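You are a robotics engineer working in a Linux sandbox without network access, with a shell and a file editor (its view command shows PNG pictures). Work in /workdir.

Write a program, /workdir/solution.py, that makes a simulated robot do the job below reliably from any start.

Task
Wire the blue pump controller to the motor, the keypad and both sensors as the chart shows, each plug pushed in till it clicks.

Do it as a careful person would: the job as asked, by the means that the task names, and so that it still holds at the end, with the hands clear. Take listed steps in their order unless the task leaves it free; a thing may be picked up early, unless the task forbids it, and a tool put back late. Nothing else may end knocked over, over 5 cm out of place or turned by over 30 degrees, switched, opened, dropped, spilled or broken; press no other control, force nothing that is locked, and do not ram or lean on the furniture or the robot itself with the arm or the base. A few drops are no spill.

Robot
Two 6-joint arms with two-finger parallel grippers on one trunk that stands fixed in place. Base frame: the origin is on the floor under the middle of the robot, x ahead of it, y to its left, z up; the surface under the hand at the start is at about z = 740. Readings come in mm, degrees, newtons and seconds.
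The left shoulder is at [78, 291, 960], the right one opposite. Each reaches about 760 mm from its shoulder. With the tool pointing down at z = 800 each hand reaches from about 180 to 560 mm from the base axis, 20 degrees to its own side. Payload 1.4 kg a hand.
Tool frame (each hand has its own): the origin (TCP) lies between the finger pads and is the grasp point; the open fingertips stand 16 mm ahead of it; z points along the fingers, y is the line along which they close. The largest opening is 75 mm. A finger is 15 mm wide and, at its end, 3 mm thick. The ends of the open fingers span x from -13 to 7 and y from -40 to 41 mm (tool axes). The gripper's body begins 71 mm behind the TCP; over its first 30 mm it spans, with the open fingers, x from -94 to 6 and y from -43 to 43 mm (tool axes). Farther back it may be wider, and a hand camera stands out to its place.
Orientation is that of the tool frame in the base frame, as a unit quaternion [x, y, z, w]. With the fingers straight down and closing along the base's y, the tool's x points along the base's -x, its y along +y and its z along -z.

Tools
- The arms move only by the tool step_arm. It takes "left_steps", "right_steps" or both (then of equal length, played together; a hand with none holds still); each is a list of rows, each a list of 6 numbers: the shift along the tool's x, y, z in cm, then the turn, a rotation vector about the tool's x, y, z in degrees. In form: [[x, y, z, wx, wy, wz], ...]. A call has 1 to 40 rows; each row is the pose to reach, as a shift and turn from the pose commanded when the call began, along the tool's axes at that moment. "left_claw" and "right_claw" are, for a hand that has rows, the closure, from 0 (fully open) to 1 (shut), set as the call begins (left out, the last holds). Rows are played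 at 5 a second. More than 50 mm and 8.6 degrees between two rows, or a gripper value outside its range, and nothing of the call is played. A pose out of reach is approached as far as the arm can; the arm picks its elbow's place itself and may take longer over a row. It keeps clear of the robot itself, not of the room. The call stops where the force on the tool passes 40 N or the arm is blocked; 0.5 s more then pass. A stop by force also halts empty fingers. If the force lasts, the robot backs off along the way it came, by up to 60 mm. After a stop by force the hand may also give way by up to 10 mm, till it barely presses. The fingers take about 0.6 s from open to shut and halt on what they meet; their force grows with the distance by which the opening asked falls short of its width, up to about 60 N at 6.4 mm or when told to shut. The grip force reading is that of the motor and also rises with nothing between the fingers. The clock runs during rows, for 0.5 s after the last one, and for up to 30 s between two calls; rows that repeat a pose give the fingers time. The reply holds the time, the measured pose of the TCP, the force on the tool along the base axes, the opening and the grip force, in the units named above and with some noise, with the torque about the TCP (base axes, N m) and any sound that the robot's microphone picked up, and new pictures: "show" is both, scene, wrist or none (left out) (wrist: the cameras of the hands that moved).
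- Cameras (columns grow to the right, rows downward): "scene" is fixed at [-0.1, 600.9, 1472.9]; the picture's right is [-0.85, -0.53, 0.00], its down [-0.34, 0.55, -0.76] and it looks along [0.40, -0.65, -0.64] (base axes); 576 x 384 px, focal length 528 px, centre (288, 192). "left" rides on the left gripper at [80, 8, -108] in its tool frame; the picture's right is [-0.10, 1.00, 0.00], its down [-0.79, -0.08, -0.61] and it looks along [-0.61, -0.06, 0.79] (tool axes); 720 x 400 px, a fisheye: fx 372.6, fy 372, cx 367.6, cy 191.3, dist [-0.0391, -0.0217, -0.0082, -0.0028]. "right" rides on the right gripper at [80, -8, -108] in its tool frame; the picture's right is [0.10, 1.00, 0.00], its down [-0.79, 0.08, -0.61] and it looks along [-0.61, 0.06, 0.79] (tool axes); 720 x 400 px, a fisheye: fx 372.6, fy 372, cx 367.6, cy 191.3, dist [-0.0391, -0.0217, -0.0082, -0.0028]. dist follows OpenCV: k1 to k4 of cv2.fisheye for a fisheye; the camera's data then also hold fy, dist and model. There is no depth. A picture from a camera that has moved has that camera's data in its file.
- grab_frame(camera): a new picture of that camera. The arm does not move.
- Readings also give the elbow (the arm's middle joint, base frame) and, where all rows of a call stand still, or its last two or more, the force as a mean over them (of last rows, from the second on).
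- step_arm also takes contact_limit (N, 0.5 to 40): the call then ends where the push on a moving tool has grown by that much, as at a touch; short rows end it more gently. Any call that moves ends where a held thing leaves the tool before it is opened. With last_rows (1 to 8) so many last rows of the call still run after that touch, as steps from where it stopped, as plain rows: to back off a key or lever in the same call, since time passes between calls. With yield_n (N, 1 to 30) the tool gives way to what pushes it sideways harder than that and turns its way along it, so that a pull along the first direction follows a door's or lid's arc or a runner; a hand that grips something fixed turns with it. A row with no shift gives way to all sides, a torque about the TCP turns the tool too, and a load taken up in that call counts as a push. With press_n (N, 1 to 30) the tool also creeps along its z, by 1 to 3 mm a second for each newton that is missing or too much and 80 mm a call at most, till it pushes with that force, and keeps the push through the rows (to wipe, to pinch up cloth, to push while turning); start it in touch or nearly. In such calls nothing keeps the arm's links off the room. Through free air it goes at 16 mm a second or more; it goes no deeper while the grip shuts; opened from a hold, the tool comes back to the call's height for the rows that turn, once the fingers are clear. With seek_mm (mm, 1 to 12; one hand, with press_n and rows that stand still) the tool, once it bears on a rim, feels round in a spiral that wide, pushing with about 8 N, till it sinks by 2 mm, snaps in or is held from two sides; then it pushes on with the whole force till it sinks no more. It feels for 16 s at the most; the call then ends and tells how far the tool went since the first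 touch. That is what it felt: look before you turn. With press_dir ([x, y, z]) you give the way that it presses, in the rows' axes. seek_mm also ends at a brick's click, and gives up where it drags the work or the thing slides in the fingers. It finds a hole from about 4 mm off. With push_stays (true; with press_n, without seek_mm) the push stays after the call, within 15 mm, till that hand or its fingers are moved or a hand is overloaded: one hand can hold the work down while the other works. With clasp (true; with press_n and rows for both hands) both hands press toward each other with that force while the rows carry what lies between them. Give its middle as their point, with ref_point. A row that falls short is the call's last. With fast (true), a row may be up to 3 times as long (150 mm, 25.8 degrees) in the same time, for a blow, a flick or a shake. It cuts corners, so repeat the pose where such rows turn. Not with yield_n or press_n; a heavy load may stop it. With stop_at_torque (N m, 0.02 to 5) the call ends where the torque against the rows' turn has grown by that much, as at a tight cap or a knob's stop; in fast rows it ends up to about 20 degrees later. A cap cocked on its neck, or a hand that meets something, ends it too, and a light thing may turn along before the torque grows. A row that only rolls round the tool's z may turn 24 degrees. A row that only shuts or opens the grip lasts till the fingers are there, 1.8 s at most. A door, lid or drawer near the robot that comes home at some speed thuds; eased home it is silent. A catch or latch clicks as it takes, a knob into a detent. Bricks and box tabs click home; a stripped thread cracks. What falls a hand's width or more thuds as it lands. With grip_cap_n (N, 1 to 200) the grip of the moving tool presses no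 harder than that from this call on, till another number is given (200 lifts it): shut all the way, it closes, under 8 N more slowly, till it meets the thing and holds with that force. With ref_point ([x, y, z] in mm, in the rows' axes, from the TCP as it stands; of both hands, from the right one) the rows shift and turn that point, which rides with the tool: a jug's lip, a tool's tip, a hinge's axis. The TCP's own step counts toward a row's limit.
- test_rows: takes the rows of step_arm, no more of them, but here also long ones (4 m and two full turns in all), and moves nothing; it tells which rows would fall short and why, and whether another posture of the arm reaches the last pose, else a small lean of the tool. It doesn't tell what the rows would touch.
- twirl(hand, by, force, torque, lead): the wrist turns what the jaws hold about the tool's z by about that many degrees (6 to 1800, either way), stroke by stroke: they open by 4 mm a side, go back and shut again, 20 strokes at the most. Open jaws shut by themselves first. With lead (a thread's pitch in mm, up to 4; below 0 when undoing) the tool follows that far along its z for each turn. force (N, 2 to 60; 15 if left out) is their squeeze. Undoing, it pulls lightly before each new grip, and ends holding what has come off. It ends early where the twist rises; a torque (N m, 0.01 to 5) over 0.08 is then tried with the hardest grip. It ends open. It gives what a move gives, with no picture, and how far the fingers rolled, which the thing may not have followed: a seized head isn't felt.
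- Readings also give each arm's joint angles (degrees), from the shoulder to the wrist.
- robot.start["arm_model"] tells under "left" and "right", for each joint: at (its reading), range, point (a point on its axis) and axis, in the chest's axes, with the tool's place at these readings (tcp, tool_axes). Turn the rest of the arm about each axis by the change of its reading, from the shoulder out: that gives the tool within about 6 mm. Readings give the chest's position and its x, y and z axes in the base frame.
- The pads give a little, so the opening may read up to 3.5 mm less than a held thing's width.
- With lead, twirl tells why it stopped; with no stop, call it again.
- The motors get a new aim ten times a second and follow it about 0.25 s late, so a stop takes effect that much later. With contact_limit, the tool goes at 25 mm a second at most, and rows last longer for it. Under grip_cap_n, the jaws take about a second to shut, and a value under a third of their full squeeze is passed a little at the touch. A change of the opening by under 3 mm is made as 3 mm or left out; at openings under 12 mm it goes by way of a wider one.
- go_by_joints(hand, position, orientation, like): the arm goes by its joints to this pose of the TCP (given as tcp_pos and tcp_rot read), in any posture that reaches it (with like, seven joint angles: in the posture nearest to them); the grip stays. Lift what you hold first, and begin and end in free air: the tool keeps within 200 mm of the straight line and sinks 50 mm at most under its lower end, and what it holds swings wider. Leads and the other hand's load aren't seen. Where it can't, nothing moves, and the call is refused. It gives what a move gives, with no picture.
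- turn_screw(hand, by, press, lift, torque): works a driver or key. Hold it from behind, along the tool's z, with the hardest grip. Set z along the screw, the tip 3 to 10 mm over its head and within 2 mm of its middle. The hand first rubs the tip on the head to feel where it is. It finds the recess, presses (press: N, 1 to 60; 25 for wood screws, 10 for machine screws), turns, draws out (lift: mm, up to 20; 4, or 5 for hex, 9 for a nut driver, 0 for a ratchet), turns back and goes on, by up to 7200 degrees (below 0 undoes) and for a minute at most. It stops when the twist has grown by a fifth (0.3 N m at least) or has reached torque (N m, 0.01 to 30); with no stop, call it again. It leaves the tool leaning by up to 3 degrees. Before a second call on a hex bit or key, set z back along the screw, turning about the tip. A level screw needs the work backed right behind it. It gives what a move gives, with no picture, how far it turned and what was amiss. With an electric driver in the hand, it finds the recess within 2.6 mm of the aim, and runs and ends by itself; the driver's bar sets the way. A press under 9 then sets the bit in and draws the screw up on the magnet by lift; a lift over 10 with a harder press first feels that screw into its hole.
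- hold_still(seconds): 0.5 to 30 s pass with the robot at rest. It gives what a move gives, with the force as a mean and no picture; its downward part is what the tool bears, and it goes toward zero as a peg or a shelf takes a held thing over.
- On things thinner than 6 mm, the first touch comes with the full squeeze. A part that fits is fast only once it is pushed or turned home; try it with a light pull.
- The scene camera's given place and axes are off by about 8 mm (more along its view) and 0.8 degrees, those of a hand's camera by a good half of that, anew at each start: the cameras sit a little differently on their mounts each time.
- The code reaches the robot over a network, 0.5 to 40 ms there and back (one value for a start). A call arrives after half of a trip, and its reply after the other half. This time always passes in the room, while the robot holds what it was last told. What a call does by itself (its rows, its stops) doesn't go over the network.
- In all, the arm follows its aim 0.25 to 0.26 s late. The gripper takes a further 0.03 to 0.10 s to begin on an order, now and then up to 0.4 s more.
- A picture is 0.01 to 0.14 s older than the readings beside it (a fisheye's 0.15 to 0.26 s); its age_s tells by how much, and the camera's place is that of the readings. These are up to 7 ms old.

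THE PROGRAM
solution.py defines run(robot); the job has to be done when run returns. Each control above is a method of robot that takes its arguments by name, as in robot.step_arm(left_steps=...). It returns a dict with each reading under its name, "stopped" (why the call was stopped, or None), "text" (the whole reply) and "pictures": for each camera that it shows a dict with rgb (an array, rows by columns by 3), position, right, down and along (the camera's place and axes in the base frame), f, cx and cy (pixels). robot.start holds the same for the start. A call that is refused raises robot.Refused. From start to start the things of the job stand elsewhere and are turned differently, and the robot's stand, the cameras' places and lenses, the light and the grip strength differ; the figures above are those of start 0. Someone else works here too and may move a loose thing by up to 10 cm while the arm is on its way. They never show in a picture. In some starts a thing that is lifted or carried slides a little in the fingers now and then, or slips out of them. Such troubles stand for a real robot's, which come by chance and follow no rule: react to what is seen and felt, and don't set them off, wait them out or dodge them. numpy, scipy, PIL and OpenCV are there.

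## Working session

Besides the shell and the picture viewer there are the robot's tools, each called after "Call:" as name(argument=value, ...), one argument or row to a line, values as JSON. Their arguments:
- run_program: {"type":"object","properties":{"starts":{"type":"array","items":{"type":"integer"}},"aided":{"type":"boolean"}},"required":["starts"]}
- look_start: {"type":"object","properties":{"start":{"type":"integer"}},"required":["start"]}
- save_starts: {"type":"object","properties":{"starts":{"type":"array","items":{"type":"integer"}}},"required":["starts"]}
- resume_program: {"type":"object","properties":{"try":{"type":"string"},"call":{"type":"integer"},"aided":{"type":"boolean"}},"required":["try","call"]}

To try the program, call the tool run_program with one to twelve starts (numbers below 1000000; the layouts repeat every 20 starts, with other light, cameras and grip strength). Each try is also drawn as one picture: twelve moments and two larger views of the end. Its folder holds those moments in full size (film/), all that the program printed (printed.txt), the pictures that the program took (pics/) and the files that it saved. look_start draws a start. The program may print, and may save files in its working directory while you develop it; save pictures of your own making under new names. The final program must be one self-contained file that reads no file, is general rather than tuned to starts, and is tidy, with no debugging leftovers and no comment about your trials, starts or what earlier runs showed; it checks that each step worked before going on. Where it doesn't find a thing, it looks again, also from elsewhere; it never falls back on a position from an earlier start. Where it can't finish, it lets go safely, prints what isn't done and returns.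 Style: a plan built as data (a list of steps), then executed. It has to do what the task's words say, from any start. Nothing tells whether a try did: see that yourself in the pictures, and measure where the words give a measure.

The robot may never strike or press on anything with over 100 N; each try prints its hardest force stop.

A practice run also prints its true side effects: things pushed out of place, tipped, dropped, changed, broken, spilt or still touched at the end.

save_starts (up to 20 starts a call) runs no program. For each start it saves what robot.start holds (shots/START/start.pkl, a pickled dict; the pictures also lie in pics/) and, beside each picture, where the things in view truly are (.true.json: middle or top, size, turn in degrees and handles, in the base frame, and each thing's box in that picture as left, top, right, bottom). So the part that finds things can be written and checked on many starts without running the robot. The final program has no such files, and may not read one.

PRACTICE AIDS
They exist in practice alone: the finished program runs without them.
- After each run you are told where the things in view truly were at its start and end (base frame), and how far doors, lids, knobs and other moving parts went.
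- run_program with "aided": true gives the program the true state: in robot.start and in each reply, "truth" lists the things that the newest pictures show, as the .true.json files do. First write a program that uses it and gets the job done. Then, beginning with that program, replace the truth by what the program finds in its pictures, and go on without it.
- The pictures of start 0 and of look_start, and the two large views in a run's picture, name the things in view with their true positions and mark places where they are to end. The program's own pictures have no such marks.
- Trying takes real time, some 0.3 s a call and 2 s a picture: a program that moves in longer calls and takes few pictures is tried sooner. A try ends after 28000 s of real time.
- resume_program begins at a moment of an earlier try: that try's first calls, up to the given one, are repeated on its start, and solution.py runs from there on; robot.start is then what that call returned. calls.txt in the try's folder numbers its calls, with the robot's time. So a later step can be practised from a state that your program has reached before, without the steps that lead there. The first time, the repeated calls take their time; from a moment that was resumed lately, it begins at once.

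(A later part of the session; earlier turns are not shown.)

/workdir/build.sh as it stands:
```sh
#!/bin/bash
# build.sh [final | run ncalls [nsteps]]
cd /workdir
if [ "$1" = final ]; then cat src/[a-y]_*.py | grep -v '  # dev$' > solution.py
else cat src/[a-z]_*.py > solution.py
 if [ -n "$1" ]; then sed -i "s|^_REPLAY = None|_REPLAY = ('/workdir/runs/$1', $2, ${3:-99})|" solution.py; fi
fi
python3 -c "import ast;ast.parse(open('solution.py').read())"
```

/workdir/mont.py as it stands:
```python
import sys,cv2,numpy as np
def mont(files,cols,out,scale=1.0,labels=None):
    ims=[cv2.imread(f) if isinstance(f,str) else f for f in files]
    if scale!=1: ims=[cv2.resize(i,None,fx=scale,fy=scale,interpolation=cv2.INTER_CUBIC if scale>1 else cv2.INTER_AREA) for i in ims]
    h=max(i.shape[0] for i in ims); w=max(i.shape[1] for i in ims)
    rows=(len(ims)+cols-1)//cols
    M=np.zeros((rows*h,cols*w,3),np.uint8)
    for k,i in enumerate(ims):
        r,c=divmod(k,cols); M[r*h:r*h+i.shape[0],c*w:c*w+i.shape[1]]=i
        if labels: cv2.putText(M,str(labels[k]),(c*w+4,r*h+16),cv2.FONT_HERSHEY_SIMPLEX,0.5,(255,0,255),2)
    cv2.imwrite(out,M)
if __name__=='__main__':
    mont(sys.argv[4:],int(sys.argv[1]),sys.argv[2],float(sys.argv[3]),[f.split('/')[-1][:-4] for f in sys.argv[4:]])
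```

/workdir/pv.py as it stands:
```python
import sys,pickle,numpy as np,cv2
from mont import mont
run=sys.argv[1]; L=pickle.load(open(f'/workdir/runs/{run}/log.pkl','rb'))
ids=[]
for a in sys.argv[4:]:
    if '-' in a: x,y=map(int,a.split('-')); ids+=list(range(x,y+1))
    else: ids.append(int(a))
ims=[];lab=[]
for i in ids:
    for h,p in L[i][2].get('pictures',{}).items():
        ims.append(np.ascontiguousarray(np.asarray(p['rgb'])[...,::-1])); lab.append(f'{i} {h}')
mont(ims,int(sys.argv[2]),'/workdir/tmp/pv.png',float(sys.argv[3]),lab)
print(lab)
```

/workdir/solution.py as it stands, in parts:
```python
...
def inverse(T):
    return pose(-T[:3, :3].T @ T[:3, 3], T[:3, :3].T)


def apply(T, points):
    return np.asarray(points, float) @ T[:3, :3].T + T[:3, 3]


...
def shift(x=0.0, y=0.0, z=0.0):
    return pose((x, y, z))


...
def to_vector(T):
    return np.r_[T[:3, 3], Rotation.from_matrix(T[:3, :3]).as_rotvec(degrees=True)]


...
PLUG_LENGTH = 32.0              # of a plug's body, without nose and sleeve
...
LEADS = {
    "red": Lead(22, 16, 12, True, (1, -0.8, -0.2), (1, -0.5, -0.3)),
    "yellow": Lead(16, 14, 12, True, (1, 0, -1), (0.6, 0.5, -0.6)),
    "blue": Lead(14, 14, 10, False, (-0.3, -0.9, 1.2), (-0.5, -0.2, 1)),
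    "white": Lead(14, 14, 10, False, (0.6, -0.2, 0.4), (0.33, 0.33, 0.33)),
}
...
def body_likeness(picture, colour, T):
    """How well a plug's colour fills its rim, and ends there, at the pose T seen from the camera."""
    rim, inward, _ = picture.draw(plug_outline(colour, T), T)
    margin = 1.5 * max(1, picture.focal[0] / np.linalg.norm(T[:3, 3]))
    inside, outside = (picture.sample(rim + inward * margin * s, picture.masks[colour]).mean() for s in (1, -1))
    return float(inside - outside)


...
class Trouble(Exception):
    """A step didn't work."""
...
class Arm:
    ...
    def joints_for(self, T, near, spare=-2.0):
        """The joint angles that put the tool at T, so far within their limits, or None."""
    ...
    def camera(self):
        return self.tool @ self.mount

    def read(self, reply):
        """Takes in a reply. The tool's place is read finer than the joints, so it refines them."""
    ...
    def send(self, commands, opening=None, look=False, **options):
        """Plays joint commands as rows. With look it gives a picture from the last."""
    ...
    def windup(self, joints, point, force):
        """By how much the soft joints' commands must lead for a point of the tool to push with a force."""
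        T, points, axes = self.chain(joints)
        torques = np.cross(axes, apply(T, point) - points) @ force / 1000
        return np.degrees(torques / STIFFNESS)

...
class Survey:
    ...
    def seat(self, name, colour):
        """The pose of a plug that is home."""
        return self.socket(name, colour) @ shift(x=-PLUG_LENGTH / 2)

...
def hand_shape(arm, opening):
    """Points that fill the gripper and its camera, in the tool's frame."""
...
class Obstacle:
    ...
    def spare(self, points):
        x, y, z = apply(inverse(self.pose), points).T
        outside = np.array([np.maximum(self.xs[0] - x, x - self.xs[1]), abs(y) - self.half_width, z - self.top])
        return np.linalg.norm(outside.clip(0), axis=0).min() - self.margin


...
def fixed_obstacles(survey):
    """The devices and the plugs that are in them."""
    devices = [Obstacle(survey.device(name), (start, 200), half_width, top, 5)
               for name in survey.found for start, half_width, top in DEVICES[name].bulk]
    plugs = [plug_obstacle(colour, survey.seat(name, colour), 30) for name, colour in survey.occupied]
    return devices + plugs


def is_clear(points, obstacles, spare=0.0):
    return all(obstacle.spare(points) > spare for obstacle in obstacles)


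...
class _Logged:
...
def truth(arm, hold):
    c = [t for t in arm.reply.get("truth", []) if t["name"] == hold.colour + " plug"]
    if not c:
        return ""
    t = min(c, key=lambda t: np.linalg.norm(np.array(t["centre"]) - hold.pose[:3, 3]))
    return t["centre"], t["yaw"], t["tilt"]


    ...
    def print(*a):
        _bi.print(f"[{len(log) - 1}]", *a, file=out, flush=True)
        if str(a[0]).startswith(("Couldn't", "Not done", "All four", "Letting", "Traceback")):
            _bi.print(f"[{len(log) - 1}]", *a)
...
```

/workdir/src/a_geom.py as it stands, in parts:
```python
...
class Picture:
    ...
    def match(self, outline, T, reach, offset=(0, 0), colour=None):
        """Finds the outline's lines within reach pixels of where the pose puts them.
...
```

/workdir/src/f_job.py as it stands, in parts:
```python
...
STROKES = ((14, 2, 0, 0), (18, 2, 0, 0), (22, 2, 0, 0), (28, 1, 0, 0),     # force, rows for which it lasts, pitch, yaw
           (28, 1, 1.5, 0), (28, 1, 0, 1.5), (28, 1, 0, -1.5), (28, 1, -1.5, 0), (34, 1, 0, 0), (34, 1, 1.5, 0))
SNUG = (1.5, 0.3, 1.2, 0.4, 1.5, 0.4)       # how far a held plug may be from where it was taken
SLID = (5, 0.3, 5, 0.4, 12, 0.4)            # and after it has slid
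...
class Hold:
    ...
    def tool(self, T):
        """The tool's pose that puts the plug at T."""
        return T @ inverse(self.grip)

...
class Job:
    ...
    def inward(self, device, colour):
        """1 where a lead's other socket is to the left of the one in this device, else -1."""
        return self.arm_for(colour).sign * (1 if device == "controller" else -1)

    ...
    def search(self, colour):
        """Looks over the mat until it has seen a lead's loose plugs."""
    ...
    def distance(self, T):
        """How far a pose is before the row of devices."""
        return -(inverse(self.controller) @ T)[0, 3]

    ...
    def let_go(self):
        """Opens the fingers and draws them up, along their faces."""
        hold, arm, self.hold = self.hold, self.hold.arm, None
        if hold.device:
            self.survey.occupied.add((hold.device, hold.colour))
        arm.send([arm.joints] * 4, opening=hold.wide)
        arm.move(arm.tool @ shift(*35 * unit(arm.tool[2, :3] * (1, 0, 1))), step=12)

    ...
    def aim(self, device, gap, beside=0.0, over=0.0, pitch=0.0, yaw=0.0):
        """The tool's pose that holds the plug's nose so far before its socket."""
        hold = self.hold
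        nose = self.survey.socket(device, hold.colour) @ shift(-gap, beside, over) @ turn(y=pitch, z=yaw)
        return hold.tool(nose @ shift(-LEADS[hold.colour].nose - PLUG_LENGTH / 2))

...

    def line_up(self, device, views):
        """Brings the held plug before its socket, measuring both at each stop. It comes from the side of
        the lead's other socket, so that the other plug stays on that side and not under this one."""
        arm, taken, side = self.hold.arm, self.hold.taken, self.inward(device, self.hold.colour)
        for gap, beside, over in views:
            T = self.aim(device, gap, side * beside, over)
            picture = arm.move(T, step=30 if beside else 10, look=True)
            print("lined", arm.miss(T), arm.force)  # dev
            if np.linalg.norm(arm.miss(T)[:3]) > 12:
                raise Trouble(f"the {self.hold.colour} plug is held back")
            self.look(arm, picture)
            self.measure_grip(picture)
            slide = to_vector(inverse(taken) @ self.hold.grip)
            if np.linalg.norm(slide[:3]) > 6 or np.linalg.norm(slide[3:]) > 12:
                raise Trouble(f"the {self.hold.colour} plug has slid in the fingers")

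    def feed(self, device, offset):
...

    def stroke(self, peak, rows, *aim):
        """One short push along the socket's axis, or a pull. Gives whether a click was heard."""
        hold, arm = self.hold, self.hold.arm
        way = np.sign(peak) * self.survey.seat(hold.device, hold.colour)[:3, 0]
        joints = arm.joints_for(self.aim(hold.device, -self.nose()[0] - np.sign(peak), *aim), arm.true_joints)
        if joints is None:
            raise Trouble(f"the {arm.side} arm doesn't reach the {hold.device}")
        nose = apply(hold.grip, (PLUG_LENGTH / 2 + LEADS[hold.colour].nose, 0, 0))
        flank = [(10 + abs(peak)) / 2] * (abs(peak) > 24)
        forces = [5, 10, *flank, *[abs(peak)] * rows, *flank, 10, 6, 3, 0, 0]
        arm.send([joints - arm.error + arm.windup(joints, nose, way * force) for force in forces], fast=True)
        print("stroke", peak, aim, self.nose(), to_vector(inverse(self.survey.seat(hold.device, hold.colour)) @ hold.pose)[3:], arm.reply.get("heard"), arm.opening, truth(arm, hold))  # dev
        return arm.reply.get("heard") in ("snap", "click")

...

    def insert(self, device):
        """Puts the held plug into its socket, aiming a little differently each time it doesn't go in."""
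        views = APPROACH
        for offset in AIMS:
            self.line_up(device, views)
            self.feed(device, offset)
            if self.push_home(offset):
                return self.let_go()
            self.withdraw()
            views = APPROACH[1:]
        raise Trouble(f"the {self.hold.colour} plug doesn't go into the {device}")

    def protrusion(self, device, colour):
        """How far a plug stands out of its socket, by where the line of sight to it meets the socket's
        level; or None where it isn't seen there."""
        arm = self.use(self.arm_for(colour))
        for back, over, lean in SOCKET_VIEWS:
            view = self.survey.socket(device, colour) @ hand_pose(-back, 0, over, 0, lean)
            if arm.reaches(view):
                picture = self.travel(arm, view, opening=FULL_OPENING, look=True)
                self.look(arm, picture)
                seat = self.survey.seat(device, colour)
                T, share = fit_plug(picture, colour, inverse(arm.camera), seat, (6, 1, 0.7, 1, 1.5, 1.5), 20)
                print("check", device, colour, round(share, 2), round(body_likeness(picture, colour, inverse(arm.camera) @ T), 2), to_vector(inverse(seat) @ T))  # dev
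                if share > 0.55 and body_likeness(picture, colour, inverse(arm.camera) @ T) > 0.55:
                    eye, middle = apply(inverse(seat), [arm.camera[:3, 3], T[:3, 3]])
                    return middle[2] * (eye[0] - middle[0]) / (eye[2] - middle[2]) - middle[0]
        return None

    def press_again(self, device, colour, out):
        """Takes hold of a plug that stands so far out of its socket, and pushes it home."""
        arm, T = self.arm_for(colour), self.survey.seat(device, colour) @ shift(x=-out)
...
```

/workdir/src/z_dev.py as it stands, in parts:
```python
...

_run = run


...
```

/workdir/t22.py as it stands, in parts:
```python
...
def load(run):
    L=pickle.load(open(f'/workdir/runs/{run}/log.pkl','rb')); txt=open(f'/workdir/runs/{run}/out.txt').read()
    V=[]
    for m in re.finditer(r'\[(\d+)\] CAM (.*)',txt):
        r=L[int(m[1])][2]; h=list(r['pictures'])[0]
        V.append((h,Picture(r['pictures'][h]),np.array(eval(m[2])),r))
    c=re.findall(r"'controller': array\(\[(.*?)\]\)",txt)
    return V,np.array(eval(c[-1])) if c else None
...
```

```bash
cd /workdir; grep -E '^\[(17[4-9]|18[0-2])\]' runs/028_start32/out.txt | cut -c1-200; python3 pv.py 028_start32 2 1.0 179-182; grep -h -B8 -E 'stroke 34.*snap' runs/02*/out.txt | cut -c1-200
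```

```text
[174] look {'cont': 0.99} [-0.13  0.87  0.91]
[174] hover 0.94 0.83 [ 3.18 -2.64  0.01 -0.64  2.45 -0.66] [279.39 -30.3  747.25] 78 1
[174] pick white [279.39 -30.3  747.  ] 78 right 34.0 35 8.0 0.0 0
[175] look {'cont': 0.96} [-0.07 -0.6  -0.49]
[175] hover 0.79 0.83 [ 1.23  0.34 -0.04 -0.24 -0.18 -0.14] [279.31 -29.02 746.96] 78 0
[177] miss [ 0.82  1.91 -1.08 -0.13  0.19  0.07] [-0.7 -3.8  7.3]
[179] grip 0.65 [ 0.62  0.06  1.38 -0.01 -0.41  0.11] 0.65 [ 0.66  0.06  1.4  -0.01 -0.59  0.11] 13.1 [-9.33 -0.04 10.02]
[180] lined [-2.57 -0.33  1.51 -0.22 -0.15  0.04] [-0.86 -1.19 -0.13]
[180] look {'cont': 0.96, 'flow': 1.0, 'keyp': 0.95, 'pres': 1.0} [-1.2   0.8  -1.65]
[180] grip 0.63 [ 0.48  0.07  1.2  -0.   -0.8   0.13] 0.64 [ 0.47  0.09  1.05  0.   -2.01  0.13] 13.1 [-9.12 -0.05 10.25]
[181] lined [ 0.68 -2.12 -0.48  0.45  0.05  0.11] [-0.93 -1.61 -0.09]
[181] look {'cont': 0.96, 'flow': 0.71, 'keyp': 1.0, 'pres': 1.0} [ 1.49 -2.34 -1.23]
[181] grip 0.72 [ 0.2   0.08  1.27  0.02 -1.    0.07] 0.7 [-0.08  0.07  1.31  0.02 -1.72  0.07] 13.1 [-8.81 -0.07 10.22]
[182] lined [-0.27  0.16  0.13  0.02  0.06  0.17] [-0.77 -1.05 -0.11]
[182] look {'cont': 0.98, 'keyp': 1.0, 'pres': 1.0} [-0.08 -0.27 -0.07]
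[182] grip 0.72 [ 0.1   0.07  1.23  0.03 -1.25  0.06] 0.71 [-0.    0.07  1.26  0.03 -1.9   0.07] 13.1 [-8.66 -0.06 10.29]
['179 right', '180 right', '181 right', '182 right']
[29] stroke 14 (0, 0, 0, 0) [ 5.81 -0.19  1.81] [ 0.12 -0.93 -0.26] None 13.1 ([518.0, -210.0, 787.0], -91.0, 85)
[30] stroke 18 (0, 0, 0, 0) [ 6.54 -0.11  1.72] [-0.03 -0.51 -0.17] None 13.1 ([519.0, -210.0, 787.0], -90.0, 84)
[31] stroke 22 (0, 0, 0, 0) [6.69 0.81 1.85] [ 0.24 -0.59  0.04] None 13.1 ([519.0, -210.0, 787.0], -90.0, 84)
[32] stroke 28 (0, 0, 0, 0) [6.78 0.69 1.67] [ 0.12 -0.08  0.03] None 13.1 ([519.0, -210.0, 788.0], -90.0, 84)
[33] stroke 28 (0, 0, 1.5, 0) [6.67 0.47 1.7 ] [0.01 1.23 0.02] None 13.1 ([519.0, -210.0, 788.0], -90.0, 82)
[34] stroke 28 (0, 0, 0, 1.5) [6.86 0.64 1.86] [0.03 0.84 1.48] None 13.1 ([519.0, -211.0, 788.0], -89.0, 83)
[35] stroke 28 (0, 0, 0, -1.5) [ 7.86 -1.93  1.67] [ 0.09  0.33 -1.35] None 13.1 ([520.0, -210.0, 788.0], -91.0, 83)
[36] stroke 28 (0, 0, -1.5, 0) [ 7.8  -0.91  1.85] [-0.08 -1.02 -0.12] None 13.1 ([520.0, -210.0, 787.0], -90.0, 85)
[37] stroke 34 (0, 0, 0, 0) [10.72 -0.34  1.82] [-0.08 -1.27 -0.04] snap 13.1 ([523.0, -210.0, 787.0], -90.0, 85)
```

View /workdir/tmp/pv.png

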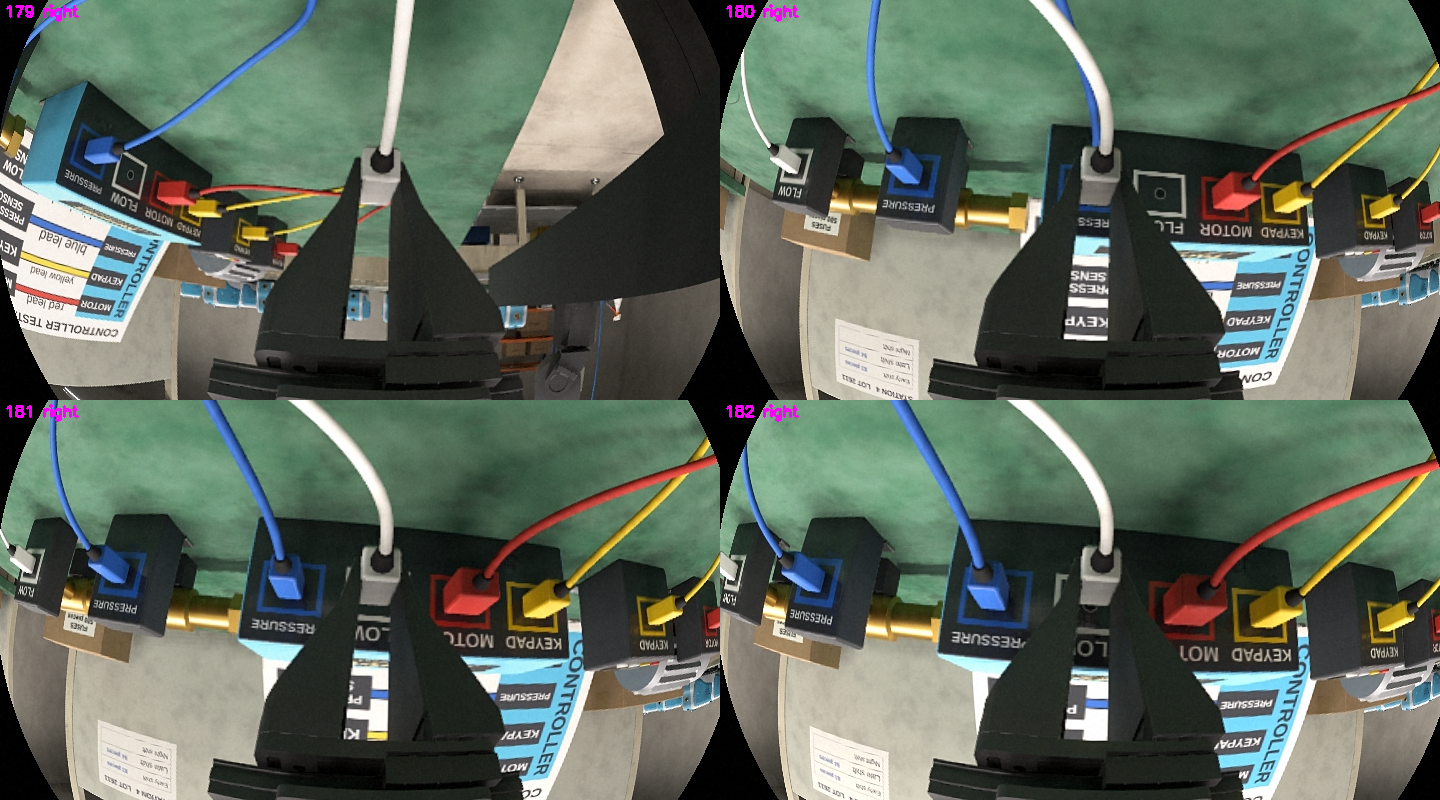

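```bash
cd /workdir; mkdir -p old/v4; cp src/* old/v4/; python3 - <<'E'
import re
p='src/f_job.py'; s=open(p).read()
def rep(a,b,c=1):
    global s
    assert s.count(a)==c,(a,s.count(a))
    s=s.replace(a,b)
rep('''           (28, 1, 1.5, 0), (28, 1, 0, 1.5), (28, 1, 0, -1.5), (28, 1, -1.5, 0), (34, 1, 0, 0), (34, 1, 1.5, 0))
''','''           (28, 1, 2, 0), (28, 1, -2, 0), (28, 1, 0, 1.5), (28, 1, 0, -1.5), (31, 1, 4, 0), (31, 1, -4, 0))
PULLS = (8, 14, 20, 26)
''')
rep('''        arm, taken, side = self.hold.arm, self.hold.taken, self.inward(device, self.hold.colour)
''','''        arm, side = self.hold.arm, self.inward(device, self.hold.colour)
''')
rep('''            slide = to_vector(inverse(taken) @ self.hold.grip)
            if np.linalg.norm(slide[:3]) > 6 or np.linalg.norm(slide[3:]) > 12:
                raise Trouble(f"the {self.hold.colour} plug has slid in the fingers")
''','''            self.check_grip(device)
''')
rep('''    def line_up(self, device, views):
''','''    def check_grip(self, device):
        """Makes sure that the pads have enough of the held plug, and that the hand has room once it is home."""
        hold = self.hold
        back, _, over = inverse(hold.grip)[:3, 3]
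        hand = apply(hold.tool(self.survey.seat(device, hold.colour)), hand_shape(hold.arm, hold.arm.opening))
        print("room", round(min(o.spare(hand) for o in fixed_obstacles(self.survey)), 1))  # dev
        if back < -14 or over > 16 or not is_clear(hand, fixed_obstacles(self.survey), -3):
            raise Trouble(f"the {hold.colour} plug has slid in the fingers")

    def line_up(self, device, views):
''')
a=s.index('    def stroke(self, peak, rows, *aim):'); b=s.index('    def insert(self, device):')
s=s[:a]+'''    def commands_for(self, gap, forces, *aim):
        """Joint commands with which the held plug, so far before its socket, pushes along its axis with these forces."""
        hold, arm = self.hold, self.hold.arm
        joints = arm.joints_for(self.aim(hold.device, gap, *aim), arm.true_joints)
        if joints is None:
            raise Trouble(f"the {arm.side} arm doesn't reach the {hold.device}")
        nose = apply(hold.grip, (PLUG_LENGTH / 2 + LEADS[hold.colour].nose, 0, 0))
        way = self.survey.seat(hold.device, hold.colour)[:3, 0]
        return [joints - arm.error + arm.windup(joints, nose, way * force) for force in forces]

    def push_home(self, offset, strokes=STROKES):
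        """Pushes in short strokes, ever harder, and rocks a plug that binds. Gives whether it clicked."""
        arm = self.hold.arm
        for peak, rows, pitch, yaw in strokes:
            flank = [(10 + peak) / 2] * (peak > 24)
            forces = [5, 10, *flank, *[peak] * rows, *flank, 10, 6, 3, 0, 0]
            arm.send(self.commands_for(-self.nose()[0] - 1, forces, *offset, pitch, yaw), fast=True)
            print("stroke", peak, (*offset, pitch, yaw), self.nose(), to_vector(inverse(self.survey.seat(self.hold.device, self.hold.colour)) @ self.hold.pose)[3:], arm.reply.get("heard"), arm.opening, truth(arm, self.hold))  # dev
            if arm.reply.get("heard") in ("snap", "click"):
                return True
            if peak > 14 and self.nose()[0] < 2.5:
                break
        return False

    def withdraw(self):
        """Draws the held plug out of its socket, pulling ever harder."""
        hold = self.hold
        for pull in PULLS:
            pulling = self.commands_for(-self.nose()[0], (-pull / 2, -pull, -pull)) if self.nose()[0] > 0 else []
            hold.arm.send(pulling + self.commands_for(20, (0, 0)), fast=True)
            print("pull", pull, self.nose(), hold.arm.opening, truth(hold.arm, hold))  # dev
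            if self.nose()[0] < -8:
                hold.device = None
                return
        raise Trouble(f"the {hold.colour} plug is stuck in the {hold.device}")

'''+s[b:]
rep('''                if share > 0.55 and body_likeness(picture, colour, inverse(arm.camera) @ T) > 0.55:
                    eye, middle = apply(inverse(seat), [arm.camera[:3, 3], T[:3, 3]])
                    return middle[2] * (eye[0] - middle[0]) / (eye[2] - middle[2]) - middle[0]
''','''                eye, middle = apply(inverse(seat), [arm.camera[:3, 3], T[:3, 3]])
                inside, beside, _ = middle - middle[2] * (eye - middle) / (eye[2] - middle[2])
                if (min(share, body_likeness(picture, colour, inverse(arm.camera) @ T)) > 0.55
                        and inside < 3 and abs(beside) < 3):
                    return -inside
''')
open(p,'w').write(s)
E
./build.sh 028_start28 177 3; grep -n "_REPLAY =" solution.py; ls runs/028_start28
```

```text
1611:_REPLAY = ('/workdir/runs/028_start28', 177, 3)
calls.txt
film
film.png
log.pkl
map018.png
map019.png
map043.png
map044.png
map067.png
map068.png
map081.png
map082.png
map101.png
map102.png
map121.png
map122.png
map141.png
map142.png
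map143.png
map154.png
map155.png
map175.png
map176.png
map212.png
map213.png
out.txt
pics
printed.txt
solution.py
```

```bash
cd /workdir; ./build.sh 028_start28 171 3; grep -n "_REPLAY =" solution.py
```

```text
1611:_REPLAY = ('/workdir/runs/028_start28', 171, 3)
```

Call:
resume_program(
  try="028_start28",
  call=171,
  aided=true,
)

```text
start 28: the program ran to its end; ended at 631 s after 45 calls; force stops 0; side effects: none; picture: runs/029_start28/film.png
truly, at the start (base frame, mm): red lead middle [372.0, 92.0, 743.0]; red plug middle [298.0, -18.0, 748.0], turned 154.0 degrees; red plug middle [335.0, -34.0, 748.0], turned 159.0 degrees; yellow lead middle [396.0, 57.0, 745.0]; yellow plug middle [412.0, -51.0, 747.0], turned -159.0 degrees; yellow plug middle [454.0, -34.0, 747.0], turned -161.0 degrees; blue lead middle [338.0, -252.0, 744.0]; blue plug middle [376.0, -152.0, 747.0], turned -34.0 degrees; blue plug middle [413.0, -175.0, 747.0], turned -31.0 degrees; white lead middle [326.0, -266.0, 744.0]; white plug middle [260.0, -152.0, 747.0], turned 20.0 degrees; white plug middle [293.0, -138.0, 747.0], turned 23.0 degrees
truly, at the end (base frame, mm): red lead middle [420.0, 87.0, 765.0]; red plug middle [475.0, -76.0, 784.0], turned -91.0 degrees; red plug middle [475.0, 209.0, 785.0], turned -89.0 degrees; yellow lead middle [422.0, 82.0, 770.0]; yellow plug middle [475.0, -28.0, 785.0], turned -90.0 degrees; yellow plug middle [475.0, 90.0, 785.0], turned -90.0 degrees; blue lead middle [381.0, -253.0, 761.0]; blue plug middle [474.0, -172.0, 785.0], turned -90.0 degrees; blue plug middle [474.0, -290.0, 785.0], turned -90.0 degrees; white lead middle [379.0, -267.0, 768.0]; white plug middle [473.0, -124.0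, 784.0], turned -90.0 degrees; white plug middle [474.0, -410.0, 785.0], turned -91.0 degrees; wiring chart middle [803.0, -172.0, 873.0], turned -85.0 degrees
```

```bash
cd /workdir; cut -c1-200 runs/029_start28/out.txt
```

```text
[171] STEP plug the red lead into the controller
[172] look {'cont': 1.0, 'moto': 1.0} [0.8  0.53 0.39]
[173] look {} [-0.32 -0.27  0.35]
[173] seen [('red', array([268.,  49.]), -134, 1, 2.15), ('white', array([ 285., -226.]), 106, 2, 2.12)]
[175] look {} [-0.19 -0.26  0.27]
[175] hover 0.92 0.85 [ 1.46  0.62  0.68 -1.19 -0.2  -0.52] [267.85  47.78 748.67] -134 0
[175] pick red [267.85  47.78 748.  ] -134 left 42.0 35 8.0 0.0 0
[176] look {} [-0. -0.  0.]
[176] hover 0.91 0.86 [ 0.57 -0.13  0.83 -0.45 -0.27  0.16] [267.36  47.46 748.83] -134 0
[177] miss [-0.64  0.58 -0.38  0.17  0.07 -0.2 ] [0.9 1.  3.1]
[179] grip 0.64 [ 0.74  0.03  0.12  0.04 -1.24 -0.07] 0.89 [ 0.3   0.02 -0.99  0.06 -7.92 -0.09] 21.1 [-8.2  -0.03 10.61]
[181] lined [ 0.5   0.57  0.22 -0.3  -0.02  0.34] [-0.7   1.04  0.16]
[181] look {'cont': 1.0, 'keyp': 1.0, 'moto': 1.0, 'pres': 0.95} [-0.12  0.78 -0.85]
[181] grip 0.81 [-0.07  0.07 -0.    0.04  0.09 -0.11] 0.84 [-0.14  0.08  0.04  0.04  0.17 -0.11] 21.0 [-6.27 -0.09 12.52]
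[181] room -0.5
[182] lined [ 0.33  4.34  0.13 -0.93  0.33  0.41] [-1.21  2.54 -0.19]
[182] look {'cont': 1.0, 'keyp': 1.0, 'moto': 0.88, 'pres': 1.0} [-0.18  0.27 -1.03]
[182] grip 0.84 [-0.11  0.06  0.04  0.06  0.15 -0.19] 0.85 [-0.22  0.07  0.11  0.06  0.29 -0.19] 21.0 [-6.25 -0.08 12.47]
[182] room -0.6
[183] lined [-1.66  1.24  1.02 -0.51 -0.43  0.31] [-1.72  2.08  0.03]
[183] look {'cont': 1.0, 'keyp': 1.0, 'pres': 1.0} [-0.05  0.12 -0.06]
[183] grip 0.85 [-0.21  0.02  0.06  0.06  0.21 -0.22] 0.86 [-0.39  0.03  0.18  0.06  0.42 -0.23] 21.0 [-6.16 -0.05 12.44]
[183] room -0.7
[184] feed 6 [-8.18  2.25 -0.9 ] [ 0.67  0.65 -0.19] ([453.0, -74.0, 785.0], -91.0, 90)
[185] feed 3 [-1.6  -0.12 -0.38] [ 0.17  0.19 -0.4 ] ([459.0, -77.0, 785.0], -91.0, 91)
[186] feed 0 [ 1.11  1.1  -0.63] [ 0.39 -0.1  -0.03] ([463.0, -75.0, 785.0], -91.0, 91)
[187] feed -3 [ 2.09  2.21 -1.01] [ 0.63  0.3  -0.06] ([463.0, -74.0, 785.0], -91.0, 90)
[188] stroke 14 (0, 0, 0, 0) [ 7.59 -0.2  -0.51] [ 0.34 -0.82 -0.01] None 21.0 ([470.0, -76.0, 784.0], -90.0, 92)
[189] stroke 18 (0, 0, 0, 0) [ 8.76  0.11 -0.67] [ 0.41 -0.65 -0.17] None 21.0 ([471.0, -76.0, 784.0], -91.0, 91)
[190] stroke 22 (0, 0, 0, 0) [12.15 -1.22 -0.35] [ 0.27 -0.49 -0.02] snap 21.0 ([475.0, -76.0, 785.0], -90.0, 91)
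[193] look {'cont': 1.0, 'keyp': 1.0, 'moto': 0.65, 'pres': 0.97} [ 1.16  1.39 -0.28]
[193] check controller red 0.91 0.86 [-1.11  0.56  0.48 -0.37 -0.19 -0.84]
[193] STEP plug the white lead into the controller
[195] look {'cont': 1.0, 'flow': 1.0} [ 0.5  -0.01  0.96]
[196] look {} [-0.46 -0.01  0.14]
[196] seen [('white', array([ 285., -225.]), 105, 3, 2.32)]
[198] look {'cont': 0.94} [1.42 0.16 1.24]
[198] hover 0.9 0.84 [ 2.38 -3.02  1.58 -3.48 -4.11  0.52] [ 287.63 -221.67  747.91] 106 -1
[198] pick white [ 287.63 -221.67  747.  ] 106 right 34.0 35 8.0 0.0 0
[199] look {'cont': 0.88} [-0.07  0.06  0.06]
[199] hover 0.9 0.82 [ 0.42 -0.16  0.95 -0.74 -0.8   0.16] [ 287.66 -221.22  747.95] 106 -1
[200] miss [-0.95  1.46 -0.59 -0.21 -0.15  0.19] [ 0.7 -1.3  4.8]
[202] grip 0.77 [ 0.49  0.18  1.32 -0.06 -0.15  0.15] 0.77 [ 0.19  0.16  1.48 -0.05 -0.03  0.17] 13.2 [-7.89 -0.17 10.67]
[203] lined [ 0.98 -0.25  1.18  0.1   0.11 -0.28] [-0.18 -0.14 -0.2 ]
[203] look {'cont': 1.0, 'flow': 1.0, 'keyp': 0.85, 'pres': 1.0} [-1.9  -0.59 -1.43]
[203] grip 0.68 [ 0.02  0.05  1.31 -0.09 -1.08  0.16] 0.67 [-0.48  0.03  1.44 -0.09 -1.74  0.17] 13.2 [-7.25 -0.05 10.79]
[203] room 3.1
[204] lined [ 1.68 -1.16  0.57  0.09 -0.   -0.26] [-1.29 -0.67 -0.01]
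[204] look {'cont': 0.96, 'flow': 0.63, 'keyp': 0.97, 'pres': 1.0} [-0.24 -0.5  -1.15]
[204] grip 0.67 [-0.23  0.07  1.29 -0.11 -1.21  0.16] 0.74 [-0.9   0.03  1.54 -0.1  -1.59  0.19] 13.2 [-6.98 -0.07 10.83]
[204] room 2.8
[205] lined [-1.85  0.47  1.01  0.05 -0.17 -0.26] [-1.11 -0.32  0.09]
[205] look {'cont': 0.95, 'keyp': 0.95, 'pres': 1.0} [-0.47  0.21 -0.51]
[205] grip 0.72 [-0.37  0.02  1.3  -0.1  -1.07  0.07] 0.76 [-1.33 -0.04  1.67 -0.08 -1.23  0.11] 13.2 [-6.86 -0.03 10.79]
[205] room 2.8
[206] feed 6 [-7.3  -0.1  -0.92] [-0.03  0.24  0.37] ([455.0, -124.0, 785.0], -89.0, 90)
[207] feed 3 [-2.5  -0.78  0.18] [ 0.01  0.07 -0.08] ([460.0, -125.0, 786.0], -90.0, 90)
[208] feed 0 [-0.5  -0.36 -0.71] [-0.21  0.21  0.11] ([462.0, -125.0, 784.0], -90.0, 90)
[209] feed -3 [ 1.94  0.5  -0.96] [-0.27  0.29  0.07] ([464.0, -124.0, 784.0], -90.0, 90)
[210] feed -3 [ 2.1  -0.06  0.03] [-0.15  0.18  0.2 ] ([464.0, -124.0, 785.0], -90.0, 90)
[211] stroke 14 (0, 0, 0, 0) [ 4.59  0.46 -0.12] [-0.1  -0.4   0.18] None 13.2 ([467.0, -124.0, 785.0], -90.0, 91)
[212] stroke 18 (0, 0, 0, 0) [9.77 1.19 0.28] [-0.09 -1.14 -0.07] snap 13.2 ([473.0, -124.0, 784.0], -90.0, 91)
[215] look {'cont': 1.0, 'flow': 0.62, 'keyp': 1.0, 'pres': 1.0} [ 1.12  0.24 -0.76]
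[215] check controller white 0.9 0.88 [-2.31 -0.06  0.76 -0.86 -0.84 -0.54]
[215] STEP see that the white plug is home in the flow sensor
[216] look {'flow': 1.0, 'pres': 1.0} [-0.17  0.45  0.52]
[216] check flow sensor white 0.88 0.83 [-0.95  0.03  0.94 -0.98 -0.74 -0.82]
```

```bash
cd /workdir; cat > t34.py <<'E'
import sys,pickle,re,glob,numpy as np,collections
st=collections.defaultdict(list)
for run in sys.argv[1:]:
    lines=open(run+'/out.txt').read().split('\n')
    goal=None
    for i,l in enumerate(lines):
        if 'STEP' in l: goal=l.split('STEP ')[1]
        m=re.match(r'\[(\d+)\] stroke (\d+).*(snap|click) [\d.]+ \(\[([\d.]+), ([-\d.]+), ([\d.]+)\], ([-\d.]+), (\d+)',l)
        if m:
            x=float(m[4]); front=490 if x<500 else 540
            nxt=[q for q in lines[i:i+4] if '] check' in q]
            c=re.search(r'\[\s*([-\d.]+)\s+([-\d.]+)\s+([-\d.]+)',nxt[0].split('] check')[1]) if nxt else None
            st[goal.split()[2],m[2]].append((front-x,int(m[8]),float(c[1]) if c else np.nan))
for k in sorted(st):
    v=np.array(st[k]); print(k,len(v),dict(collections.Counter(v[:,0].tolist())),'check',{d:round(float(np.nanmean(v[v[:,0]==d,2])),2) for d in set(v[:,0].tolist())},'tilt',dict(collections.Counter(v[:,1].tolist())))
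E
python3 t34.py runs/028_start* runs/024_start* runs/023_start* runs/02[5679]_start*; python3 - <<'E'
import pickle
L=pickle.load(open('/workdir/runs/029_start28/log.pkl','rb'))
print([t for t in L[-1][2]['truth']])
print(L[212][2]['text'])
E
```

```text
('blue', '18') 6 {16.0: 6} check {16.0: -0.74} tilt {91.0: 5, 92.0: 1}
('blue', '22') 34 {16.0: 31, 17.0: 3} check {16.0: -0.53, 17.0: -1.42} tilt {91.0: 25, 90.0: 4, 93.0: 3, 92.0: 2}
('blue', '28') 4 {16.0: 4} check {16.0: -0.29} tilt {90.0: 3, 91.0: 1}
('red', '18') 6 {15.0: 6} check {15.0: -1.88} tilt {91.0: 1, 92.0: 5}
('red', '22') 35 {15.0: 35} check {15.0: -1.02} tilt {91.0: 19, 92.0: 15, 90.0: 1}
('red', '28') 4 {15.0: 4} check {15.0: -1.32} tilt {92.0: 2, 91.0: 2}
('white', '18') 4 {16.0: 3, 17.0: 1} check {16.0: -0.73, 17.0: -2.31} tilt {90.0: 1, 91.0: 2, 92.0: 1}
('white', '22') 39 {17.0: 5, 16.0: 34} check {16.0: -0.46, 17.0: -1.43} tilt {92.0: 2, 91.0: 26, 90.0: 9, 94.0: 1, 93.0: 1}
('white', '28') 2 {17.0: 1, 16.0: 1} check {16.0: -0.23, 17.0: 0.63} tilt {86.0: 1, 91.0: 1}
('white', '34') 1 {17.0: 1} check {17.0: -0.13} tilt {85.0: 1}
('yellow', '18') 6 {15.0: 6} check {15.0: -1.08} tilt {91.0: 5, 92.0: 1}
('yellow', '22') 36 {15.0: 26, 14.0: 10} check {14.0: -0.7, 15.0: -0.91} tilt {91.0: 27, 92.0: 6, 90.0: 3}
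('yellow', '28') 4 {15.0: 4} check {15.0: -1.43} tilt {92.0: 1, 91.0: 3}
[{'name': 'red lead', 'centre': [420.0, 87.0, 765.0], 'corners': [[450.0, -75.0, 784.0], [450.0, 209.0, 784.0], [428.0, 202.0, 779.0], [432.0, -70.0, 779.0]], 'top_z': 784.0}, {'name': 'red plug', 'centre': [475.0, -76.0, 784.0], 'size': [22.0, 16.0, 54.0], 'yaw': -91.0, 'tilt': 91, 'foot_top_z': [776.0, 793.0]}, {'name': 'red plug', 'centre': [475.0, 209.0, 785.0], 'size': [22.0, 16.0, 54.0], 'yaw': -89.0, 'tilt': 90, 'foot_top_z': [777.0, 793.0]}, {'name': 'yellow lead', 'centre': [422.0, 82.0, 770.0], 'corners': [[450.0, -28.0, 785.0], [441.0, 154.0, 746.0], [418.0, 149.0, 748.0], [432.0, -24.0, 781.0]], 'top_z': 785.0}, {'name': 'yellow plug', 'centre': [475.0, -28.0, 785.0], 'size': [16.0, 14.0, 55.0], 'yaw': -90.0, 'tilt': 91, 'foot_top_z': [778.0, 792.0]}, {'name': 'yellow plug', 'centre': [475.0, 90.0, 785.0], 'size': [16.0, 14.0, 55.0], 'yaw': -90.0, 'tilt': 90, 'foot_top_z': [778.0, 792.0]}, {'name': 'blue lead', 'centre': [381.0, -253.0, 761.0], 'corners': [[450.0, -290.0, 784.0], [450.0, -172.0, 784.0], [328.0, -250.0, 746.0], [361.0, -312.0, 752.0]], 'top_z': 784.0}, {'name': 'blue plug', 'centre': [474.0, -172.0, 785.0], 'size': [14.0, 14.0, 52.0], 'yaw': -90.0, 'tilt': 91, 'foot_top_z': [777.0, 792.0]}, {'name': 'blue plug', 'centre': [474.0, -290.0, 785.0], 'size': [14.0, 14.0, 52.0], 'yaw': -90.0, 'tilt': 91, 'foot_top_z': [777.0, 792.0]}, {'name': 'white lead', 'centre': [379.0, -267.0, 768.0], 'corners': [[450.0, -410.0, 785.0], [449.0, -124.0, 784.0], [403.0, -144.0, 775.0], [412.0, -393.0, 786.0]], 'top_z': 787.0}, {'name': 'white plug', 'centre': [473.0, -124.0, 784.0], 'size': [14.0, 14.0, 52.0], 'yaw': -90.0, 'tilt': 91, 'foot_top_z': [777.0, 792.0]}, {'name': 'white plug', 'centre':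 [474.0, -410.0, 785.0], 'size': [14.0, 14.0, 52.0], 'yaw': -91.0, 'tilt': 90, 'foot_top_z': [778.0, 792.0]}, {'name': 'wiring chart', 'centre': [803.0, -172.0, 873.0], 'size': [420.0, 193.0, 265.0], 'yaw': -85.0, 'tilt': 0, 'foot_top_z': [740.0, 1005.0]}]
t: 621.1
left_tcp_pos: [301.3, 376.4, 963.6]
left_tcp_rot: [-0.007, 0.994, 0.006, 0.111]
left_force: [-0.4, 0.5, -0.5]
left_moment: [0.02, -0.01, 0.02]
left_opening: 75.0
left_finger_force: 0.0
left_joint angles: [-16.8, -6.4, 0.0, 113.5, 60.4, 87.0, -15.7]
left_elbow: [50.9, 296.9, 1222.1]
right_tcp_pos: [468.8, -126.4, 790.4]
right_tcp_rot: [-0.023, 0.957, -0.004, 0.289]
right_force: [2.7, 0.3, -3.3]
right_moment: [-0.05, 0.12, 0.03]
right_opening: 13.2
right_finger_force: 53.8
right_joint angles: [26.3, 33.2, 0.0, 111.2, 4.6, 104.0, 19.7]
right_elbow: [208.1, -226.8, 1180.9]
right joints allow a turn about the tool's z of: [100.0, -140.0]
chest position: [0.2, 0.1, 960.0]
chest axes: [[1.0, 0.0, -0.0002], [0.0, 1.0, 0.0], [0.0002, 0.0, 1.0]]
heard: snap
```

```bash
cd /workdir; python3 - <<'E'
p='src/f_job.py'; s=open(p).read()
def rep(a,b,c=1):
    global s
    assert s.count(a)==c,(a,s.count(a))
    s=s.replace(a,b)
rep('''            if self.push_home(offset):
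                return self.let_go()
''','''            if self.push_home(offset):
                self.push_home(offset, STROKES[2:3])
                return self.let_go()
''')
open(p,'w').write(s)
p='src/z_dev.py'; s=open(p).read()
rep('''_run = run
''','''_FAULTS = {}
_push, _check, _line, _feed = Job.push_home, Job.check_grip, Job.line_up, Job.feed


def _fault(job, kind, device):
    key = (job.hold.colour, device)
    if _FAULTS.get(key) == kind:
        del _FAULTS[key]
        print("FAULT", kind, key)
        return True


def _push2(self, offset, strokes=STROKES):
    return _push(self, offset, STROKES[:1] if _fault(self, "nopush", self.hold.device) else strokes)


def _check2(self, device):
    if _fault(self, "slid", device):
        raise Trouble("test slide")
    if self.distance(self.hold.pose) < 45 and _fault(self, "drop near", device):
        self.hold.arm.hold(4, opening=40)
        self.hold.arm.hold(4, opening=0)
        return
    if _fault(self, "drop far", device):
        self.hold.arm.hold(4, opening=40)
        self.hold.arm.hold(4, opening=0)
        return
    _check(self, device)


def _feed2(self, device, offset):
    if _fault(self, "miss", device):
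        self.hold.grip = self.hold.grip @ shift(z=-5)
    _feed(self, device, offset)


Job.push_home, Job.check_grip, Job.feed = _push2, _check2, _feed2
_run = run
''')
open(p,'w').write(s)
E
./build.sh; sed -i 's|^_FAULTS = {}|_FAULTS = {("white","flow sensor"):"nopush",("red","motor"):"slid",("blue","pressure sensor"):"miss",("blue","controller"):"drop far",("yellow","keypad"):"drop near",("yellow","controller"):"slid",("red","controller"):"drop near",("white","controller"):"drop near"}|' solution.py; grep -n "^_FAULTS" solution.py
```

```text
1695:_FAULTS = {("white","flow sensor"):"nopush",("red","motor"):"slid",("blue","pressure sensor"):"miss",("blue","controller"):"drop far",("yellow","keypad"):"drop near",("yellow","controller"):"slid",("red","controller"):"drop near",("white","controller"):"drop near"}
```

Call:
run_program(
  starts=[20,21,22,23],
  aided=true,
)

```text
start 20: the program ran to its end; ended at 944 s after 394 calls; force stops 0; side effects: none; picture: runs/030_start20/film.png
truly, at the start (base frame, mm): red lead middle [351.0, 233.0, 742.0]; red plug middle [323.0, 103.0, 748.0], turned 177.0 degrees; red plug middle [367.0, 101.0, 748.0], turned 177.0 degrees; yellow lead middle [426.0, 293.0, 743.0]; yellow plug middle [422.0, 184.0, 747.0], turned -170.0 degrees; yellow plug middle [465.0, 192.0, 747.0], turned -170.0 degrees; blue lead middle [426.0, -41.0, 743.0]; blue plug middle [421.0, 66.0, 747.0], turned -9.0 degrees; blue plug middle [465.0, 59.0, 747.0], turned -10.0 degrees; white lead middle [455.0, -205.0, 743.0]; white plug middle [421.0, -78.0, 747.0], turned 6.0 degrees; white plug middle [465.0, -74.0, 747.0], turned 5.0 degrees
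truly, at the end (base frame, mm): red lead middle [419.0, 216.0, 762.0]; red plug middle [525.0, 74.0, 785.0], turned -91.0 degrees; red plug middle [525.0, 359.0, 785.0], turned -89.0 degrees; yellow lead middle [424.0, 181.0, 763.0]; yellow plug middle [525.0, 122.0, 785.0], turned -90.0 degrees; yellow plug middle [525.0, 240.0, 785.0], turned -90.0 degrees; blue lead middle [424.0, -81.0, 763.0]; blue plug middle [524.0, -22.0, 785.0], turned -90.0 degrees; blue plug middle [524.0, -140.0, 785.0], turned -90.0 degrees; white lead middle [426.0, -115.0, 766.0]; white plug middle [524.0, 26.0, 785.0], turned -90.0 degrees; white plug middle [524.0, -260.0, 785.0], turned -90.0 degrees
[65] Couldn't plug the red lead into the motor: test slide
[135] Couldn't plug the blue lead into the controller: the blue plug isn't seen between the fingers
[187] Couldn't plug the yellow lead into the keypad: the yellow plug isn't seen between the fingers
[220] Couldn't plug the yellow lead into the controller: test slide
[272] Couldn't plug the red lead into the controller: the red plug isn't seen between the fingers
[359] Couldn't plug the white lead into the controller: the white plug isn't seen between the fingers
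[394] All four leads are plugged in.

start 21: the program ran to its end; ended at 964 s after 407 calls; force stops 0; side effects: none; picture: runs/030_start21/film.png
truly, at the start (base frame, mm): red lead middle [257.0, 322.0, 741.0]; red plug middle [309.0, 200.0, 748.0], turned -147.0 degrees; red plug middle [346.0, 224.0, 748.0], turned -147.0 degrees; yellow lead middle [498.0, 180.0, 743.0]; yellow plug middle [436.0, 94.0, 747.0], turned 151.0 degrees; yellow plug middle [474.0, 72.0, 747.0], turned 151.0 degrees; blue lead middle [406.0, -157.0, 743.0]; blue plug middle [398.0, -50.0, 747.0], turned -7.0 degrees; blue plug middle [442.0, -56.0, 747.0], turned -7.0 degrees; white lead middle [320.0, -84.0, 742.0]; white plug middle [293.0, 45.0, 747.0], turned 2.0 degrees; white plug middle [337.0, 47.0, 747.0], turned 2.0 degrees
truly, at the end (base frame, mm): red lead middle [420.0, 216.0, 763.0]; red plug middle [525.0, 74.0, 786.0], turned -90.0 degrees; red plug middle [525.0, 360.0, 785.0], turned -90.0 degrees; yellow lead middle [424.0, 177.0, 764.0]; yellow plug middle [526.0, 122.0, 785.0], turned -90.0 degrees; yellow plug middle [526.0, 240.0, 785.0], turned -90.0 degrees; blue lead middle [424.0, -82.0, 763.0]; blue plug middle [524.0, -22.0, 785.0], turned -90.0 degrees; blue plug middle [524.0, -140.0, 785.0], turned -90.0 degrees; white lead middle [420.0, -117.0, 763.0]; white plug middle [524.0, 26.0, 785.0], turned -90.0 degrees; white plug middle [524.0, -260.0, 784.0], turned -90.0 degrees
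[59] Couldn't plug the red lead into the motor: test slide
[120] Couldn't plug the blue lead into the controller: the blue plug isn't seen between the fingers
[187] Couldn't plug the yellow lead into the keypad: the yellow plug isn't seen between the fingers
[223] Couldn't plug the yellow lead into the controller: test slide
[275] Couldn't plug the red lead into the controller: the red plug isn't seen between the fingers
[373] Couldn't plug the white lead into the controller: the white plug isn't seen between the fingers
[407] All four leads are plugged in.

start 22: the program ran to its end; ended at 866 s after 360 calls; force stops 0; side effects: none; picture: runs/030_start22/film.png
truly, at the start (base frame, mm): red lead middle [392.0, 304.0, 742.0]; red plug middle [333.0, 185.0, 748.0], turned 163.0 degrees; red plug middle [375.0, 172.0, 748.0], turned 163.0 degrees; yellow lead middle [463.0, 238.0, 743.0]; yellow plug middle [428.0, 135.0, 747.0], turned 172.0 degrees; yellow plug middle [471.0, 129.0, 747.0], turned 172.0 degrees; blue lead middle [457.0, -73.0, 743.0]; blue plug middle [439.0, 33.0, 747.0], turned -2.0 degrees; blue plug middle [483.0, 31.0, 747.0], turned -2.0 degrees; white lead middle [360.0, -35.0, 742.0]; white plug middle [311.0, 87.0, 747.0], turned 12.0 degrees; white plug middle [354.0, 97.0, 747.0], turned 12.0 degrees
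truly, at the end (base frame, mm): red lead middle [420.0, 266.0, 763.0]; red plug middle [525.0, 124.0, 785.0], turned -90.0 degrees; red plug middle [525.0, 410.0, 785.0], turned -89.0 degrees; yellow lead middle [424.0, 231.0, 763.0]; yellow plug middle [525.0, 172.0, 785.0], turned -90.0 degrees; yellow plug middle [525.0, 290.0, 785.0], turned -90.0 degrees; blue lead middle [424.0, -31.0, 763.0]; blue plug middle [524.0, 28.0, 785.0], turned -90.0 degrees; blue plug middle [524.0, -90.0, 785.0], turned -90.0 degrees; white lead middle [420.0, -67.0, 763.0]; white plug middle [524.0, 76.0, 785.0], turned -90.0 degrees; white plug middle [524.0, -210.0, 785.0], turned -90.0 degrees
[55] Couldn't plug the red lead into the motor: test slide
[126] Couldn't plug the blue lead into the controller: the blue plug isn't seen between the fingers
[180] Couldn't plug the yellow lead into the keypad: the yellow plug isn't seen between the fingers
[211] Couldn't plug the yellow lead into the controller: test slide
[264] Couldn't plug the red lead into the controller: the red plug isn't seen between the fingers
[324] Couldn't plug the white lead into the controller: the white plug isn't seen between the fingers
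[360] All four leads are plugged in.

start 23: the program ran to its end; ended at 878 s after 362 calls; force stops 0; side effects: none; picture: runs/030_start23/film.png
truly, at the start (base frame, mm): red lead middle [222.0, 62.0, 742.0]; red plug middle [240.0, -69.0, 748.0], turned -163.0 degrees; red plug middle [282.0, -56.0, 748.0], turned -163.0 degrees; yellow lead middle [459.0, 254.0, 743.0]; yellow plug middle [406.0, 165.0, 747.0], turned 150.0 degrees; yellow plug middle [445.0, 143.0, 747.0], turned 150.0 degrees; blue lead middle [447.0, -107.0, 743.0]; blue plug middle [417.0, -4.0, 747.0], turned 4.0 degrees; blue plug middle [461.0, 0.0, 747.0], turned 4.0 degrees; white lead middle [219.0, -272.0, 742.0]; white plug middle [252.0, -144.0, 747.0], turned -24.0 degrees; white plug middle [292.0, -162.0, 747.0], turned -24.0 degrees
truly, at the end (base frame, mm): red lead middle [370.0, 116.0, 763.0]; red plug middle [475.0, -26.0, 785.0], turned -90.0 degrees; red plug middle [475.0, 260.0, 785.0], turned -90.0 degrees; yellow lead middle [375.0, 71.0, 763.0]; yellow plug middle [475.0, 22.0, 785.0], turned -90.0 degrees; yellow plug middle [475.0, 140.0, 785.0], turned -90.0 degrees; blue lead middle [374.0, -181.0, 763.0]; blue plug middle [474.0, -122.0, 785.0], turned -90.0 degrees; blue plug middle [474.0, -240.0, 785.0], turned -90.0 degrees; white lead middle [370.0, -217.0, 763.0]; white plug middle [474.0, -74.0, 785.0], turned -90.0 degrees; white plug middle [474.0, -360.0, 785.0], turned -90.0 degrees
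[54] Couldn't plug the red lead into the motor: test slide
[127] Couldn't plug the blue lead into the controller: the blue plug isn't seen between the fingers
[184] Couldn't plug the yellow lead into the keypad: the yellow plug isn't seen between the fingers
[219] Couldn't plug the yellow lead into the controller: test slide
[273] Couldn't plug the red lead into the controller: the red plug isn't seen between the fingers
[327] Couldn't plug the white lead into the controller: the white plug isn't seen between the fingers
[362] All four leads are plugged in.
```

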